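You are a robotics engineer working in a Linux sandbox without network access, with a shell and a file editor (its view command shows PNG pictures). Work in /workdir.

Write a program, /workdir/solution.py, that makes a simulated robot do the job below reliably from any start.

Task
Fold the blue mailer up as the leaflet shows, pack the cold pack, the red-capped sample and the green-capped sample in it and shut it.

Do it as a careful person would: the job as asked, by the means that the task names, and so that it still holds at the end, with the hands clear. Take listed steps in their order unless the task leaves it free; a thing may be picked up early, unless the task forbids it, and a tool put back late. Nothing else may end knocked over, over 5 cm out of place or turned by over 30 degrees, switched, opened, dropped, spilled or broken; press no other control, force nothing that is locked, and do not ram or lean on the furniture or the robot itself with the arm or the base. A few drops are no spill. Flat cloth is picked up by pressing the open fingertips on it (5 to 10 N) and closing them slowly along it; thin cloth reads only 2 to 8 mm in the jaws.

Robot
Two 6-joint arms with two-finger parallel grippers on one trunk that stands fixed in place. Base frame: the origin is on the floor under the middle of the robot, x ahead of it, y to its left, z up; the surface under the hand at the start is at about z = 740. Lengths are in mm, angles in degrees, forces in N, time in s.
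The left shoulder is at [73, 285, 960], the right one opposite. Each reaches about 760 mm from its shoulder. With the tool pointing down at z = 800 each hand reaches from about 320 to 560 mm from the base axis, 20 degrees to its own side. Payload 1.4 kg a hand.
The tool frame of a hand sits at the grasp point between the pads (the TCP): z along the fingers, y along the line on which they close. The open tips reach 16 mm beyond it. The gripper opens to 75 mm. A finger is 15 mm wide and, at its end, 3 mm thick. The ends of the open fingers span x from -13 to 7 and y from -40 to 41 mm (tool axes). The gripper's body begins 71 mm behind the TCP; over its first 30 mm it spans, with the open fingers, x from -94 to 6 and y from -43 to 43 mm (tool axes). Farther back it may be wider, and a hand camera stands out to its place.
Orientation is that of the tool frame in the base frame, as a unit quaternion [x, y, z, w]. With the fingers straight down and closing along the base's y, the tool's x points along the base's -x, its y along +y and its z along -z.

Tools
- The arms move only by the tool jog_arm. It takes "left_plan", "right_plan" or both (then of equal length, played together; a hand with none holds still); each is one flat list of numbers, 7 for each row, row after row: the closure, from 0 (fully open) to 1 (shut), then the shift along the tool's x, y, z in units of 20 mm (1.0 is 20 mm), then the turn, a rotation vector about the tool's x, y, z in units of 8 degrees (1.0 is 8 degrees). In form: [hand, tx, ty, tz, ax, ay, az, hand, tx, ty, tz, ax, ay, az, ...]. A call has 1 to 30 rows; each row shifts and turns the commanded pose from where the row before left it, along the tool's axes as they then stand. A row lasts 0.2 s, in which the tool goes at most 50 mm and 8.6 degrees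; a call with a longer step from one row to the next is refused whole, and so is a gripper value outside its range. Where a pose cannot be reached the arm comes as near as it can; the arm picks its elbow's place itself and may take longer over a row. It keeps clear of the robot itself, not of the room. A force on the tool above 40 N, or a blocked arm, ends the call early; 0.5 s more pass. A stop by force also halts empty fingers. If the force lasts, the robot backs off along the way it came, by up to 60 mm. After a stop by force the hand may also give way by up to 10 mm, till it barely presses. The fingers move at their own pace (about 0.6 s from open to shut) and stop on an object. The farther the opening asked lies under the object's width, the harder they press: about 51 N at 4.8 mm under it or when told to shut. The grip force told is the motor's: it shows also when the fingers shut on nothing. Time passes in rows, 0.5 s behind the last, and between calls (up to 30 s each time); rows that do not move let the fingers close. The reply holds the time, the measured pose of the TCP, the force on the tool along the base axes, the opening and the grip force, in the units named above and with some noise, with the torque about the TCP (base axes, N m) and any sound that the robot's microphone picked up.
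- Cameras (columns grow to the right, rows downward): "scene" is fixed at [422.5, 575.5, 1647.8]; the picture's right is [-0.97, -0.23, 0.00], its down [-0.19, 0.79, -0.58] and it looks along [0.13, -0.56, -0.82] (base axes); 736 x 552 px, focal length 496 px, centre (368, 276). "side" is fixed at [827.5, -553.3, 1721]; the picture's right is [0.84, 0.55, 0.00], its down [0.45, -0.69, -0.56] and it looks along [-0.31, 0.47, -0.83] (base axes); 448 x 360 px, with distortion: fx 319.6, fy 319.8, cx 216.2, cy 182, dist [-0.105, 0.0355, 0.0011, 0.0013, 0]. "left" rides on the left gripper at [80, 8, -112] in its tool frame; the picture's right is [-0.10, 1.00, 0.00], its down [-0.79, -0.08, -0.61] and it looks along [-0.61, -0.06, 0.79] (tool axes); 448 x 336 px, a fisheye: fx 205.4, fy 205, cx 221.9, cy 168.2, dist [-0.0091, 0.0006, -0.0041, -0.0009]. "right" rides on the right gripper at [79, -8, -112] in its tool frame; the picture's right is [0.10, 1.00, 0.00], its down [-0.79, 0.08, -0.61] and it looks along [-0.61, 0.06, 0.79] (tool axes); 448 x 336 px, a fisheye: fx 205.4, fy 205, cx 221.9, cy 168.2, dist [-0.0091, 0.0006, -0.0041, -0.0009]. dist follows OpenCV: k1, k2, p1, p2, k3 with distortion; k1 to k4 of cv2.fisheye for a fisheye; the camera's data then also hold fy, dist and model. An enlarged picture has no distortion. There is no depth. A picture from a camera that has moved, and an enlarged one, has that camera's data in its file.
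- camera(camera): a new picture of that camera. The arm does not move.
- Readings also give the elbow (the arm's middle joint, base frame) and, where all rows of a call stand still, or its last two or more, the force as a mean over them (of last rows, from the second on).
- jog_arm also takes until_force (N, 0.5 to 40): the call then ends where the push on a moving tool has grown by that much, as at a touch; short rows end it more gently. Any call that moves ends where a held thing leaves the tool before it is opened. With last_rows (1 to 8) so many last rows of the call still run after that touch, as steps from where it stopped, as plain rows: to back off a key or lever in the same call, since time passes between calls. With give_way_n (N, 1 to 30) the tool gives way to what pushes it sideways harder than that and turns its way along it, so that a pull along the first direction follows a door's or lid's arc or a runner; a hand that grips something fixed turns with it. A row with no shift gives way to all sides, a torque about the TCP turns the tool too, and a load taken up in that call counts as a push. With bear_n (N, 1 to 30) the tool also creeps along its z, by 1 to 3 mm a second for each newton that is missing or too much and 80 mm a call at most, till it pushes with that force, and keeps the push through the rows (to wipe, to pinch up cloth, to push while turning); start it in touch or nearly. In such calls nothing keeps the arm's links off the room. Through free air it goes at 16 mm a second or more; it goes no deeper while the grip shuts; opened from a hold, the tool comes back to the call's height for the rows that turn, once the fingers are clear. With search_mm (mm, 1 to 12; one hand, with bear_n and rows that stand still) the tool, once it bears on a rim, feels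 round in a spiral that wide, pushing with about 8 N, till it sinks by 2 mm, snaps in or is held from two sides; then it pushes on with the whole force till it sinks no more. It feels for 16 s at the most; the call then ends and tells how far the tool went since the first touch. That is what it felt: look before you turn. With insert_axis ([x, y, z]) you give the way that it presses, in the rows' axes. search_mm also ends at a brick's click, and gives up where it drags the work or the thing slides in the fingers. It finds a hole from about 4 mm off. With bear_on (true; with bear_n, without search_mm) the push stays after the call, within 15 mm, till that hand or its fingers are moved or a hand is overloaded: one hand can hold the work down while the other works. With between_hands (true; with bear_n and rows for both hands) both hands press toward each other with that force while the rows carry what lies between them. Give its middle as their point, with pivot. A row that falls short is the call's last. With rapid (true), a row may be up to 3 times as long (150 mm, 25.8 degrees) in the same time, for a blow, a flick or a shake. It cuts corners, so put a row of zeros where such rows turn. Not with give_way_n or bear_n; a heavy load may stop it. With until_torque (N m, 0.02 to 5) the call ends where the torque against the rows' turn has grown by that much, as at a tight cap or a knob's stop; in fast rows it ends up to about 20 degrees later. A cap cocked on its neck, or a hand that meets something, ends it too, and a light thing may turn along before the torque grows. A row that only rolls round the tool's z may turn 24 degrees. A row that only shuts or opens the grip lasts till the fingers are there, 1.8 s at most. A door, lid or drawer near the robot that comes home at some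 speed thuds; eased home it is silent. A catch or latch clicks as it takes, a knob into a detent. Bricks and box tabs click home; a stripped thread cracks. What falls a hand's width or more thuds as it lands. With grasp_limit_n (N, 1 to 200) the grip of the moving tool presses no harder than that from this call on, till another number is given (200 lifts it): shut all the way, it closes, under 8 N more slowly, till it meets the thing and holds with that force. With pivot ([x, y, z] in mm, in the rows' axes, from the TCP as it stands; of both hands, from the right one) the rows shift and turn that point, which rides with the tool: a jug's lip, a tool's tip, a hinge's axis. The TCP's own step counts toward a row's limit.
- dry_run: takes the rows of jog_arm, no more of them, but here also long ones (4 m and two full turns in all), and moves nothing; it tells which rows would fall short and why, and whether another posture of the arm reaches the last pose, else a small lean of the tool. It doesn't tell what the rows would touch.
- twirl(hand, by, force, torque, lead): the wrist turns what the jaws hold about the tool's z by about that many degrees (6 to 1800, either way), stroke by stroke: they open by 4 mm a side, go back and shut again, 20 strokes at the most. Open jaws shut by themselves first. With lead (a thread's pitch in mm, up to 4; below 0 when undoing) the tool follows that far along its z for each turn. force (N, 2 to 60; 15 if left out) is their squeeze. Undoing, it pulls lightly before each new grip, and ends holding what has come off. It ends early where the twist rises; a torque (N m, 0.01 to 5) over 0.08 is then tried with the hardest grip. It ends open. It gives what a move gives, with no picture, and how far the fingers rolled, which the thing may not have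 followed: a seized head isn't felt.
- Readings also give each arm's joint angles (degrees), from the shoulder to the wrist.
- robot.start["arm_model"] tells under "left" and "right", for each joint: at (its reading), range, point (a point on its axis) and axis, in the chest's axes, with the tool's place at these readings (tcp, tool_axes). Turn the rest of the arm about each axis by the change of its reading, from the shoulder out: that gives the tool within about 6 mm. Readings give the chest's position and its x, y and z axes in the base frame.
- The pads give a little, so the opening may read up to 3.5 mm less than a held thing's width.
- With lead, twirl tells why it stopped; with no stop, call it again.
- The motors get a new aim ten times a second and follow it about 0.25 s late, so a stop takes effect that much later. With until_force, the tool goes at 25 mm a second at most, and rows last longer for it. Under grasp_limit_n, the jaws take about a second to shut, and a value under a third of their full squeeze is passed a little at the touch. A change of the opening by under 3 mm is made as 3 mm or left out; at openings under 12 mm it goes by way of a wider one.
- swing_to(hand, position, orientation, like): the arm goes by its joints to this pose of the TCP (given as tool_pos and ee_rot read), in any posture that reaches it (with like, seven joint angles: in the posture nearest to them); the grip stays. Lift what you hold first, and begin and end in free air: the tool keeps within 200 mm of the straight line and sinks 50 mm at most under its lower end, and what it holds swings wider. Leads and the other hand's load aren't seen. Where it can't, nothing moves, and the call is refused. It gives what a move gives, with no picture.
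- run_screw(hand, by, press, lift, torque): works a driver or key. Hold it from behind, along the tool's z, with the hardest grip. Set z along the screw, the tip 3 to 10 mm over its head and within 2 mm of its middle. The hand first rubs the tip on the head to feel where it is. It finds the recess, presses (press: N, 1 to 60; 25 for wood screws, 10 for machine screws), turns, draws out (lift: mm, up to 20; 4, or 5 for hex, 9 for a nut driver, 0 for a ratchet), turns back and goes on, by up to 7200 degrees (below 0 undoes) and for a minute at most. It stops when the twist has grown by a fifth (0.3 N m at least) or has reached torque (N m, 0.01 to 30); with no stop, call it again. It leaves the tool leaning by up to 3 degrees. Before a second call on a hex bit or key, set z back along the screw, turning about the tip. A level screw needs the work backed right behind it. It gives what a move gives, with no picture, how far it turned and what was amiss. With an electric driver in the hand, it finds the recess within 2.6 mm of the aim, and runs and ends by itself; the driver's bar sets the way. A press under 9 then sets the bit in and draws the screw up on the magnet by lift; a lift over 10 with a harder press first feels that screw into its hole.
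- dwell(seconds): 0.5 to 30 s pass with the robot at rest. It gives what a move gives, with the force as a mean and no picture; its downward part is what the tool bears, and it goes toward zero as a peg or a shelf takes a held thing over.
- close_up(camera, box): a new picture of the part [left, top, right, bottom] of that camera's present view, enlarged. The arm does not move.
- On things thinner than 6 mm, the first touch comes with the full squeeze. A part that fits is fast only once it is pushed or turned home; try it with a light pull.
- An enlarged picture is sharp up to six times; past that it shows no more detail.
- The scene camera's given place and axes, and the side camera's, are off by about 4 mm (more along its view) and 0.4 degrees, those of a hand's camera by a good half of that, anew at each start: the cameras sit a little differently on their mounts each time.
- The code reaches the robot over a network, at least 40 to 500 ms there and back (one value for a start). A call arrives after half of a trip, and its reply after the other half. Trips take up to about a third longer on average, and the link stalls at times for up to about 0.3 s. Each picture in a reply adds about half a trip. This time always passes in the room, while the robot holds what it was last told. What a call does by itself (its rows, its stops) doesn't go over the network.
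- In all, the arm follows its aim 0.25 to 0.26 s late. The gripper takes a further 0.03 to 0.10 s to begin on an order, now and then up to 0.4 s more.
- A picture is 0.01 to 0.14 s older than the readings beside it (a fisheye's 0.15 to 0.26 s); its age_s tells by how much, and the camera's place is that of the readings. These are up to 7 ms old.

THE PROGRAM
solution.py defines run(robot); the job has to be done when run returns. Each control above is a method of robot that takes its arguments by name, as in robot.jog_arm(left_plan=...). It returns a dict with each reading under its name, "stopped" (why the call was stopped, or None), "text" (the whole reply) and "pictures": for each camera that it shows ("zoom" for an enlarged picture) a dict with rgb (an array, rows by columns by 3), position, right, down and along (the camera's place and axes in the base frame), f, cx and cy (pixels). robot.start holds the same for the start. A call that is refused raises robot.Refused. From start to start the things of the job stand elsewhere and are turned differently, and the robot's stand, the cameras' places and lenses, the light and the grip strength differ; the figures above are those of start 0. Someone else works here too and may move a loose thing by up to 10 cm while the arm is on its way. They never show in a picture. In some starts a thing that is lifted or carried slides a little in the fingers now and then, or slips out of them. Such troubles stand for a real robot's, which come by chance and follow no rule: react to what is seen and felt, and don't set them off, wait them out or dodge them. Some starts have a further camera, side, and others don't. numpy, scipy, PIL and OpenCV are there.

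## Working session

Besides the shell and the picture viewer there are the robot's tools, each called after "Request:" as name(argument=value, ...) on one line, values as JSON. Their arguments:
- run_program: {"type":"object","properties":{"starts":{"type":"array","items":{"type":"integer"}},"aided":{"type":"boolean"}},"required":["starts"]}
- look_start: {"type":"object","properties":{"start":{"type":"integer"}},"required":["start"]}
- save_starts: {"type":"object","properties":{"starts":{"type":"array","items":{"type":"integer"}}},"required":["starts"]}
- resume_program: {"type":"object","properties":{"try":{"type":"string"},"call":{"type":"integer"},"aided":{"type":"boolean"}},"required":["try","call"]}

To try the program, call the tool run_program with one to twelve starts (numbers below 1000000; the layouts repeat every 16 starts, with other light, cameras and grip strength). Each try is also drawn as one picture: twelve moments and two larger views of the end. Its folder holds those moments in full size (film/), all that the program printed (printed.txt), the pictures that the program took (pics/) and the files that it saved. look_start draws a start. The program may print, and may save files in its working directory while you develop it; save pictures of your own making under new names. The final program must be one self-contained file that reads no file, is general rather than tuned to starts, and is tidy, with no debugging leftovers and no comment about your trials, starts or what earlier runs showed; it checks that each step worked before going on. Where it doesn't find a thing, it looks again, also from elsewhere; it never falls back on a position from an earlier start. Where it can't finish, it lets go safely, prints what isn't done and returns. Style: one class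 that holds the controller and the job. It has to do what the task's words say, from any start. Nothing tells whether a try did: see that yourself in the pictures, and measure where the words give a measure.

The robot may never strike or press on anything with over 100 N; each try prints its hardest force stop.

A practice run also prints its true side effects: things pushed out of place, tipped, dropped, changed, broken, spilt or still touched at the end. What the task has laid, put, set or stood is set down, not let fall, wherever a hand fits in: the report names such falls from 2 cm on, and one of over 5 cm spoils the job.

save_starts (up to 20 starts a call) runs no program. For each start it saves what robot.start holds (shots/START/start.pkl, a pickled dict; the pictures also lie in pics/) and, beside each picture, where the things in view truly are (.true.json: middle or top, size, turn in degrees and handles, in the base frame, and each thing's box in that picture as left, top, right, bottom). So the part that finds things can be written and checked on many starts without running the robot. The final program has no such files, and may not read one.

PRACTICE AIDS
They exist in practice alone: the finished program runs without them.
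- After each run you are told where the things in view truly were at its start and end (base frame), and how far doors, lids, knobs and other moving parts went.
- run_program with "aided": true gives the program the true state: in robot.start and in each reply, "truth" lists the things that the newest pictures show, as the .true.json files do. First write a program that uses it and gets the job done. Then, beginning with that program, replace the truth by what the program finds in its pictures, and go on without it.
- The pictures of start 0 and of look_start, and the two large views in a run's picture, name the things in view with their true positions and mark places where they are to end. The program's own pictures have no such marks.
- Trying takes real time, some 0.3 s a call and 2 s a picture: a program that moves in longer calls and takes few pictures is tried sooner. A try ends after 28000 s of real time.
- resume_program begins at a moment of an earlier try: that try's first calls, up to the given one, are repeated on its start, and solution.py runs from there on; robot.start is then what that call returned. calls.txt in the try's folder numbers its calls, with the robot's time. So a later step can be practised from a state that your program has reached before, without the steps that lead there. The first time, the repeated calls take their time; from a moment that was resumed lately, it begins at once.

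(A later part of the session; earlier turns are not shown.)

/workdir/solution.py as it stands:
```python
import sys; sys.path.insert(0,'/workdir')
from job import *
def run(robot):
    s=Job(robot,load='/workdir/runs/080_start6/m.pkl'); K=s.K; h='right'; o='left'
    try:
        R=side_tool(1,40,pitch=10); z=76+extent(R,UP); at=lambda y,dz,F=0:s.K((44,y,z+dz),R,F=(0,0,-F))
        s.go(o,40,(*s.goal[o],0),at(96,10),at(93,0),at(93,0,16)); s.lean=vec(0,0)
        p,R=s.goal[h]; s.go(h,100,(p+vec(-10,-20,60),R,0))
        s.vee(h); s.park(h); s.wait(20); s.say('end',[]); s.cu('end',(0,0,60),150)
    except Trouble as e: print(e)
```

```bash
cd /workdir && for r in 037 043 044 045 046 079 080 081; do echo "== $r"; sed -n '3,$p' runs/${r}_start6/solution.py | cut -c1-400; done 2>&1 | head -120; for r in 045 050 056 068; do echo "== $r";  grep -v '^left \[\|^right \[' runs/${r}_start6/log.txt | sed 's/\[ */[/g; s/  */ /g' | cut -c1-200 | head -40; done
```

```text
== 037
def run(robot):
    s=Job(robot); s.oldcal('005_start6'); K=s.K
    try:
        s.travel('left',K((-60,260,150),DOWN,75))
        s.hold('right',-40,-45,18); s.save('s0')
        s.pry('left',(-82,95),(0,1),57.4,35,82); s.save('s1')
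        on=s.lift('left','front',75,0,-98,a=(82,75)); s.cu('up'); s.go('left',40,on(60),on(48,0,0)); s.move(60,200,left=[on(48,30,0)]); s.wait(.5); s.rise('left',130); s.say('done',[]); s.cu('done'); s.save('s2')
    except Trouble as e: print(e)
== 043
def run(robot):
    s=Job(robot,load='/workdir/runs/039_start6/s2.pkl'); K=s.K
    try:
        s.rise('right',30); s.hold('right',40,-60,24,rise=60,high=30); h='left'; a0=23
        K,at=s.hook(h,(-61.5,40),(-1,0),73,100,(a0,90,142),(2,2))
        w=at(a0,0,out=12); s.travel(h,(w[0]+UP*90,*w[1:])); s.go(h,100,w); s.say('start',[h]); s.save('s'); s.cu('start')
        for a in (23,28,33,38,43,50,60,70,80,90):
            s.braced(h,30,at(a)); s.say(f'{a} {s.push[h]}',[h])
            if a in(33,60): s.cu('a')
    except Trouble as e: print(e)
== 044
def run(robot):
    s=Job(robot,load='/workdir/runs/039_start6/s2.pkl'); K=s.K
    try:
        s.rise('right',30); s.hold('right',33,-30,24,rise=55,roll=10,high=30)
        s.wall('left',23); s.save('s3')
        s.ear('left'); s.cu('done'); s.save('s4')
    except Trouble as e: print(e)
== 045
def run(robot):
    s=Job(robot,load='/workdir/runs/039_start6/s2.pkl'); K=s.K; h='left'
    try:
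        def at(a,clear=0,F=1):
            Q,t=lie(('front ear',1),{'front':23,('front ear',1):a})
            return K(t+Q@vec(-95,140,1.5+clear)+UP*1.5,DOWN,0,F=-Q[:,2]*F*(clear==0)*.6)
        s.travel(h,at(47,50)); s.go(h,80,at(47,10))
        for a,t in ((20,3),(0,.5),(0,3),(-4,8)):
            s.go(h,50,at(47,0,0),at(a)); s.say(f'at {a}',[h]); s.wait(t); s.say(f'{t}s',[h]); s.go(h,60,at(47,10)); s.say('free',[]); s.wait(2); s.say('free',[])
        s.rise(h,120); s.save('s3')
    except Trouble as e: print(e)
== 046
def run(robot):
    s=Job(robot,load='/workdir/runs/037_start6/s0.pkl'); h='left'; L=73
    try:
        s.rise('right',30); s.hold('right',33,-25,18,rise=55,roll=10,high=30)
        K,at=s.hook(h,(-61.5,30),(-1,0),73,11,0,(10,90,147),(6,6),leans=(0,))
        s.travel(h,K(L+10,110)); miss=lambda:(s.pose(h)[0]-s.goal[h][0])@s.B@vec(-1,0,0); s.go(h,150,K(L+8,12)); s.save('s')
        for N,v in ((9,120),(9,120),(9,60)):
            s.go(h,150,K(L+8,12)); s.go(h,30,K(L+6,0),K(L+6,0,0,-3)); s.braced(h,20,K(L,0,-4,-3),K(L,0,-N-2,-3))
            rho=L+miss(); s.say('in',[h]); arc=lambda a,N=N:K(rho*cs(a)[0],rho*cs(a)[1],-N*cs(a)[0],-N*cs(a)[1]+crease(11,a)/73*(N>0))
            s.braced(h,v,arc(0),arc(15),arc(30)); s.say('30',[h])
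            s.braced(h,60,arc(30,0),K(L+8,L*.6),K(L+10,10)); s.say('rest',[])
    except Trouble as e: print(e)
== 079
def run(robot):
    s=Job(robot,load='/workdir/runs/078_start6/m.pkl'); K=s.K; h='right'
    try:
        s.say('start'); s.cu('a',(0,60,80),110); s.cu('b',(0,60,80),130,c='side')
        lam,th=s.ang('lid'),s.ang('tuck'); w=s.on_tuck(h,lam,th,clear=14); p,R=s.goal[h]; s.go(h,80,(p+vec(-5,0,w[0][2]-p[2]),R,0),w,s.on_tuck(h,lam,th))
        for k in [(lam+1,th+3,80,100),(47,76,140,100),(48,85,190,100),(49,100,210,50),(49,113,230,0)]:
            s.braced(h,25,s.on_tuck(h,*k)); s.say(str(k))
        s.cu('c',(0,60,80),110); s.cu('d',(0,60,80),130,c='side')
    except Trouble as e: print(e)
== 080
def run(robot):
    s=Job(robot,load='/workdir/runs/071_start6/k.pkl'); K=s.K
    try:
        s.set_lid('right'); s.save('l'); s.edge('right'); s.save('m'); s.tuck('right'); s.save('n')
    except Trouble as e: print(e)
== 081
def run(robot):
    s=Job(robot,load='/workdir/runs/080_start6/m.pkl'); K=s.K; h='right'; o='left'
    try:
        R=side_tool(1,40,pitch=10); z=76+extent(R,UP); at=lambda y,dz,F=0:s.K((48,y,z+dz),R,F=(0,0,-F))
        s.go(o,40,(*s.goal[o],0),at(96,10),at(94,0),at(94,0,14)); s.lean=vec(0,0); s.say('anchor'); s.cu('a',(40,90,80),50)
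        lam,th=s.ang('lid'),s.ang('tuck'); on=lambda *k,**w:s.on_tuck(h,*k,rho=35,**w); w=on(lam,th,clear=14); p,R=s.goal[h]; s.go(h,80,(p+vec(-5,0,w[0][2]-p[2]),R,0),w,on(lam,th))
        for k in [(lam+1,th+3,60,100),(48,85,130,100),(49,100,160,50),(49,113,180,0),(52,113,180,150),(56,113,180,250),(61,113,180,300),(66,113,180,300)]:
            s.braced(h,25,on(*k)); s.say(str(k),[h])
        s.say(); s.save('n'); s.cu('c',(-30,60,100),70)
    except Trouble as e: print(e)
== 045
51 at 20 l[-89.6 137.8 29.4] e[-3.9 1. -2.1] F[0.1 0.7 -2.6] lfe=18 F=20 box[399 61 741] 0 t0
55 3s l[-89.4 138. 29.3] e[-3.6 1.2 -2.2] F[0. 0.7 -2.3] lfe=18 F=20 box[399 61 741] 0 t0
56 free lfe=32 F=20 box[399 61 741] 0 t0
59 free lfe=32 F=20 box[399 61 741] 0 t0
61 at 0 l[-93.4 139.3 16.1] e[-1.7 -0.7 -1.4] F[-0.2 0.2 -2.5] lfe=1 F=19 box[399 61 741] 0 t0
62 0.5s l[-93.7 140. 15.8] e[-2. 0. -1.6] F[-0.2 0.1 -2.1] lfe=1 F=19 box[399 61 741] 0 t0
64 free lfe=16 F=19 box[399 61 741] 0 t0
66 free lfe=16 F=19 box[399 61 741] 0 t0
68 at 0 l[-94.9 140.4 15.5] e[-3.1 0.4 -1.9] F[-0.2 0.1 -2.6] F=19 box[399 61 741] 0 t0
72 3s l[-95.1 140.7 15.4] e[-3.3 0.7 -2. ] F[-0.2 0.1 -2.4] F=19 box[399 61 741] 0 t0
73 free lfe=13 F=19 box[399 61 741] 0 t0
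76 free lfe=13 F=19 box[399 61 741] 0 t0
78 at -4 l[-98. 141.6 13.7] e[-5. 1.6 -0.8] F[-0.1 -0.1 -1.9] lfe=-1 F=17 box[399 61 741] 0 t0
86 8s l[-98. 141.4 13.3] e[-5. 1.4 -1.2] F[-0.1 -0. -1.6] lfe=-1 F=16 box[399 61 741] 0 t0
88 free lfe=11 F=17 box[399 61 741] 0 t0
91 free lfe=11 F=17 box[399 61 741] 0 t0
== 050
109 60 [3.1 0. 0.7] [1.6, -2.4, 16.4] l[-71.5 -21.3 50.8] e[-0.4 2. -1.6] F[2.7 0.3 1.9] lfe=11 F=57 box[400 62 741] 0 t0
111 90 [5. 0. 0.] [1.2, -2.2, 16.1] l[-36.3 -22.5 61.2] e[10.7 1.3 -0.9] F[3.1 1.1 1.7] lfe=12 F=97 box[400 62 741] 0 t0
113 105 [5.9 0. -1.6] [3.8, -1.5, 16.6] l[-21.1 -22.2 59.7] e[11.1 1.5 -0.9] F[3.9 1.1 1.3] lfe=12 rbe=1 F=112 lo=-3 ro=1 rw=1 box[401 62 743] -1 t1
115 120 [6. 0. -3.5] [2.1, -3.2, 17.5] l[-6.5 -20.7 52.2] e[11.8 3.1 -3.1] F[3.7 1.1 -0.5] rfe=-1 lfe=3 rbe=1 F=127 lo=-2 ro=1 rw=1 box[401 62 742] -1 t0
117 135 [5.5 0. -5.5] [0.1, -1.6, 16.5] l[1.2 -19.7 45.3] e[7.4 4.1 -1.2] F[3.8 0.2 -3.3] rfe=-3 lfe=-2 rbe=1 F=136 rw=1 box[401 62 741] -1 t0
118 147 [4.6 0. -7.1] [-1.7, -1.1, 14.6] l[4.8 -19.7 40.1] e[3.3 4.1 2.6] F[4.3 -1. -8. ] rfe=-14 lfe=-16 rbe=1 F=142 rw=1 box[401 62 741] -1 t0
125 held 8.4 l[5.4 -19.8 39.4] e[3.9 4. 1.9] F[4.2 -1. -8. ] rfe=-17 lfe=-20 rbe=1 F=143 rw=1 box[401 62 741] -1 t0
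130 done rfe=-5 lfe=-5 rbe=1 F=84 rw=1 box[401 62 741] -1 t0
145 top l[-50.5 61.1 40.6] e[-7.1 4.8 -1. ] F[-0.4 -1.3 -2.9] rfe=-5 lfe=159 rbe=1 F=67 lt=1 li=1 box[401 62 741] -1 t0
154 held 0.3 l[-43.3 58.6 42.3] e[0.1 2.4 0.7] F[0.1 -0.1 1.2] rfe=-5 lfe=152 rbe=1 F=67 lt=1 box[401 62 741] -1 t0
158 done rfe=-5 lfe=88 rbe=1 F=68 lt=1 li=1 box[401 62 741] -1 t0
== 056
298 in r[-1.9 -219.5 3.4] e[-1.8 3.3 -0.8] F[0.5 7.9 -2.5] rfe=89 lfe=88 rbe=93 lbe=73 F=68 lt=1 box[402 63 741] -1 t0
302 up r[-1.2 -194.5 58.4] e[-1.3 -5.6 -4.5] F[0.1 6. -1. ] rfe=89 lfe=88 rbe=93 lbe=73 F=68 lt=1 rt=18 ri=32 box[402 63 741] -1 t0
305 rest rfe=89 lfe=88 rbe=93 lbe=73 F=68 lt=1 rt=2 ri=10 box[402 63 741] -1 t0
311 82 r[-1.6 -169.4 63.7] e[-1.7 -3.6 1. ] F[-0.2 2.1 -2.2] rfe=89 lfe=88 rbe=93 lbe=73 F=68 ro=6 lt=1 rt=21 ri=53 box[402 63 741] -1 t0
 near right {'inner-/fing': 0}
314 pinched 2.2 r[-2.1 -184.1 60.2] e[-2.1 0.6 0.2] F[0.6 0.8 -0.6] rfe=89 lfe=88 rbe=93 lbe=73 F=68 ro=5 lt=1 rt=19 ri=58 box[402 63 741] -1 t0
 near right {'inner-/fing': 0}
319 up r[-2.2 -116.7 130.3] e[-2.2 0.8 -6.3] F[0.4 1.9 2.1] rfe=89 lfe=88 rbe=93 lbe=73 F=68 ro=82 lt=1 rt=1 ri=-3 box[401 63 741] -1 t0
 near right {'inner-/fing': 0}
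326 done rfe=89 lfe=88 rbe=93 lbe=73 F=68 ro=42 lt=1 rt=5 ri=8 box[401 63 741] -1 t0
 hands 45 fore/fing cmd 38 fore/fing
 hands 30 cam/fing cmd 50 fore/fing
 hands 32 cam/fing cmd 36 wrist/fing
 hands 38 cam/fing cmd 34 fore/fing
347 nudged rfe=89 lfe=88 rbe=93 lbe=73 F=85 ro=42 lt=1 li=1 box[401 63 741] -1 t0
 hands 21 cam/fing cmd 27 fing/fing
 hands 23 fing/fing cmd 18 body/fing
369 in l[-6.1 218.6 3.9] e[-6.2 -4. -0.2] F[-0.7 -8.2 -6.1] rfe=89 lfe=88 rbe=93 lbe=73 F=85 ro=42 lt=1 rt=5 li=1 box[401 63 741] -1 t0
373 up l[-6. 189.2 60.2] e[-6. 0.9 -2. ] F[0.6 -5.3 0. ] rfe=89 lfe=88 rbe=93 lbe=73 F=85 ro=42 lt=26 rt=5 li=29 box[401 63 741] -1 t0
376 rest rfe=89 lfe=88 rbe=93 lbe=73 F=85 ro=42 lt=8 rt=5 li=10 box[401 63 741] -1 t0
383 82 l[-3.4 169.1 66.5] e[-3.3 3.3 3.9] F[0.3 -1.8 -0.4] rfe=89 lfe=88 rbe=93 lbe=73 F=85 lo=12 ro=42 lt=33 rt=5 li=31 box[401 63 741] -1 t0
 near left {'inner+/fing': 0}
385 pinched 2.2 l[-2.7 181.8 63.6] e[-2.8 -2.9 3.6] F[0.1 -0.1 -1.7] rfe=89 lfe=88 rbe=93 lbe=73 F=85 lo=12 ro=42 lt=35 rt=5 li=34 box[401 63 741] -1 t0
 near left {'inner+/fing': 0}
390 up l[-2.4 118.8 123.7] e[-2.3 1.3 -12.9] F[-0.5 -1.4 5.7] rfe=89 lfe=88 rbe=93 lbe=73 F=85 lo=81 ro=42 lt=4 rt=5 li=-6 box[402 64 741] -2 t0
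 near left {'inner+/fing': 0}
397 done rfe=89 lfe=88 rbe=93 lbe=73 F=85 lo=41 ro=42 lt=12 rt=5 li=1 box[402 65 741] -1 t0
== 068
489 clamped l[-21.9 184.9 166.5] e[1.1 0.9 2.9] F[-2.9 -0.1 2.6] r[12.3 -96.3 23.8] e[2.3 -1.2 -1.2] F[-1.5 -0. 2.8] B=86 box[404 68 743] 1 t1
 near right {'front ear-/fing': 3, 'back ear-/fing': 2}
499 outer up l[4.4 98. 95.3] e[-5.6 -2.2 -0.1] F[4.2 -5. -5.4] r[10.3 -89.5 24.3] e[0.2 5.5 -0.7] F[-0.7 1. 2.9] lfe=90 lbe=90 lo=90 lt=28 li=15 box[401 74 746] 2 t1
505 [75. 75. 62.] gap 42.5 l[10.8 78.4 22.2] e[0.8 -1.1 2.1] F[4. -3.4 -8. ] lt=98 li=49 box[402 67 743] 1 t1
 near left {'front ear+/fing': 4, 'outer+/fing': 1}
 near right {'front ear-/fing': 2, 'back ear-/fing': 2}
506 low l[13.5 81. 15. ] e[3.5 0.8 5. ] F[-1.8 0.3 2.9] li=56 box[402 67 743] 1 t1
 near left {'front ear+/body': 3, 'back ear+/fing': 4, 'outer+/fing': 0, 'top+/body': 0, 'inner+/body': 2}
 near right {'front ear-/fing': 1, 'back ear-/fing': 1, 'inner-/fing': 1}
508 26 gap 26.6 1.0 l[13.1 87.2 16. ] e[3.1 -0.1 6. ] F[0.1 -0.3 0.2] lt=80 li=85 box[402 67 743] 1 t1
 near left {'front ear+/fing': 4, 'back ear+/fing': 4, 'top+/body': 0, 'inner+/body': 0}
 near right {'front ear-/fing': 2, 'back ear-/fing': 2}
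509 20 gap 21.1 0.7 l[13.1 91. 15.9] e[3.1 0.8 5.9] F[-0.2 -0.3 0.7] lt=78 li=92 box[402 68 743] 1 t1
 near left {'front ear+/body': 4, 'back ear+/fing': 5, 'outer+/fing': 1, 'top+/body': 0, 'inner+/fing': 1}
 near right {'front ear-/fing': 1, 'back ear-/fing': 1, 'inner-/fing': 1}
STOP [('left', [1.5, -1.6, 0.2], [0.05, 0.01, 0.09], array([-26.6, 23.9, 45.4, -12.8, 14.8, -24.5]), array([11.9, 94.9, 15.1])), ('right', [1.4, 0.1, -0.1], [-0.25, 0.05, 0.02], array([41.6, 35.9, 20.
 >> 510.2 stopped in row 1 (left hand): the held thing left the tool; the commanded pose is now the measured one
 >> 511.9 heard: click, click
512 15 gap 15.2 1.0 l[11.6 94.3 13.6] e[1.6 1.5 3.6] F[1.1 -0.6 -1.6] B=88 lt=81 li=98 box[401 67 742] 1 t0
 near left {'front ear+/body': 3, 'outer+/body': 0, 'top+/body': 1, 'inner+/body': 1}
 near right {'front ear-/fing': 2, 'back ear-/fing': 2}
513 12 gap 12.6 0.4 l[12.7 95.2 14.1] e[2.6 1. 4.1] F[3.4 -0.9 -5.5] box[401 67 742] 1 t0
 near left {'front ear+/fing': 4, 'back ear+/fing': 4, 'outer+/body': 0, 'top+/body': 1}
 near right {'front ear-/fing': 2, 'back ear-/fing': 2}
515 10 [0.7, -2.9, 11.5] 12.2 0.0 l[12. 94.4 13.3] e[2. -0.5 -1.7] F[2.4 0. -12.6] box[401 67 742] 1 t1
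 near left {'front ear+/body': 3, 'back ear+/fing': 3, 'top+/body': 0, 'inner+/body': 1}
 near right {'front ear-/fing': 2, 'back ear-/fing': 2}
516 18 [0.7, -4.7, 16.5] 12.2 0.1 l[9.6 95.2 11.3] e[-0.4 0.2 -3.7] F[2.5 0.4 -17.3] lt=84 li=95 box[401 67 742] 1 t1
 near left {'front ear+/body': 3, 'back ear+/fing': 4, 'outer+/body': 0, 'top+/body': 2, 'inner+/body': 0}
 near right {'front ear-/fing': 2, 'back ear-/fing': 2}
518 24 [3.1, -2.9, 20.4] 11.8 0.1 l[6.7 96.2 8.8] e[-3.4 1.1 -6.2] F[3. 0.7 -21.8] lt=89 li=91 box[401 67 742] 1 t1
 near left {'front ear+/body': 3, 'back ear+/fing': 4, 'outer+/body': 0, 'top+/body': 1}
 near right {'front ear-/fing': 2, 'back ear-/fing': 2}
519 28 [2.7, -2.8, 23.2] 12.2 0.0 l[5.9 96.2 7.8] e[-4.1 1.1 -7.2] F[2.8 1. -23.8] lt=91 li=88 box[400 68 742] 1 t1
 near left {'front ear+/body': 3, 'back ear+/fing': 4, 'outer+/body': 0, 'top+/body': 1}
 near right {'front ear-/fing': 2, 'back ear-/fing': 2}
 >> 520.1 left hand out of reach, approached as far as the arm can: row 2 (row 2: the arm would meet the robot's body; short by 5.0 mm and 1.0 degrees)
520 32 [3.7, -4.1, 26.6] 12.2 0.0 l[3.6 97.2 4.2] e[-6.5 2.1 -10.8] F[2.5 1.4 -25.9] box[400 68 742] 1 t1
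 near left {'front ear+/body': 2, 'back ear+/fing': 3, 'outer+/body': 1, 'top+/body': 0}
 near right {'front ear-/fing': 2, 'back ear-/fing': 2}
```

View /workdir/start0/pics/000_scene.png

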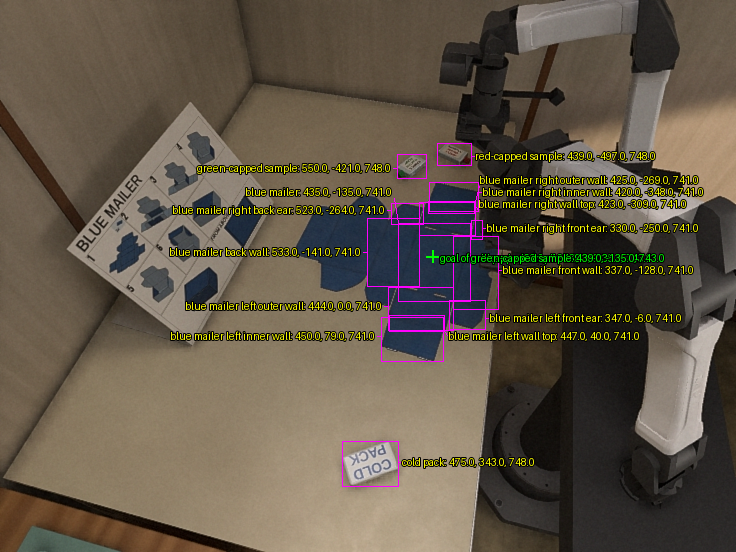

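```bash
cd /workdir && cat mont.py; python3 mont.py 4 1.0 shots/{0,3,5,9}/pics/*_left.png shots/{0,3,5,9}/pics/*_right.png shots/{11,13,14,15}/pics/*_right.png; python3 - <<'E'
import json
t=json.load(open('/workdir/shots/3/pics/000_scene.true.json'))
for x in (t if isinstance(t,list) else t.get('things',t)):
    if 'mailer' not in x['name'] or x['name']=='blue mailer': print(x)
E
```

```text
import sys
from PIL import Image
def mont(files,cols=3,w=None,out='/tmp/a.png',gain=1):
    ims=[Image.open(f).convert('RGB') for f in files]
    w=w or min(736,1500//cols); h=w*3//4
    W=Image.new('RGB',(w*cols,h*((len(ims)+cols-1)//cols)))
    from PIL import ImageDraw
    for i,im in enumerate(ims):
        im=im.resize((w,h),Image.LANCZOS)
        if gain!=1: im=im.point(lambda v:int(255*(v/255)**(1/gain)))
        ImageDraw.Draw(im).text((3,3),files[i].split('/')[-1][:-4],fill=(255,255,0))
        W.paste(im,((i%cols)*w,(i//cols)*h))
    W.save(out)
if __name__=='__main__':
    mont(sys.argv[3:],int(sys.argv[1]),gain=float(sys.argv[2]))
{'name': 'blue mailer', 'centre': [399.0, -39.0, 741.0], 'size': [196.0, 123.0, 3.0], 'yaw': -90.0, 'tilt': 0, 'foot_top_z': [740.0, 743.0], 'box': [372, 257, 454, 353]}
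{'name': 'cold pack', 'centre': [390.0, 330.0, 748.0], 'size': [90.0, 52.0, 16.0], 'yaw': 72.0, 'tilt': 0, 'foot_top_z': [740.0, 756.0], 'box': [315, 434, 368, 488]}
{'name': 'red-capped sample', 'centre': [358.0, -443.0, 748.0], 'size': [88.0, 46.0, 17.0], 'yaw': -125.0, 'tilt': 0, 'foot_top_z': [740.0, 757.0], 'box': [504, 162, 524, 184]}
{'name': 'green-capped sample', 'centre': [490.0, -440.0, 748.0], 'size': [88.0, 46.0, 17.0], 'yaw': 93.0, 'tilt': 0, 'foot_top_z': [740.0, 757.0], 'box': [441, 139, 461, 164]}
```

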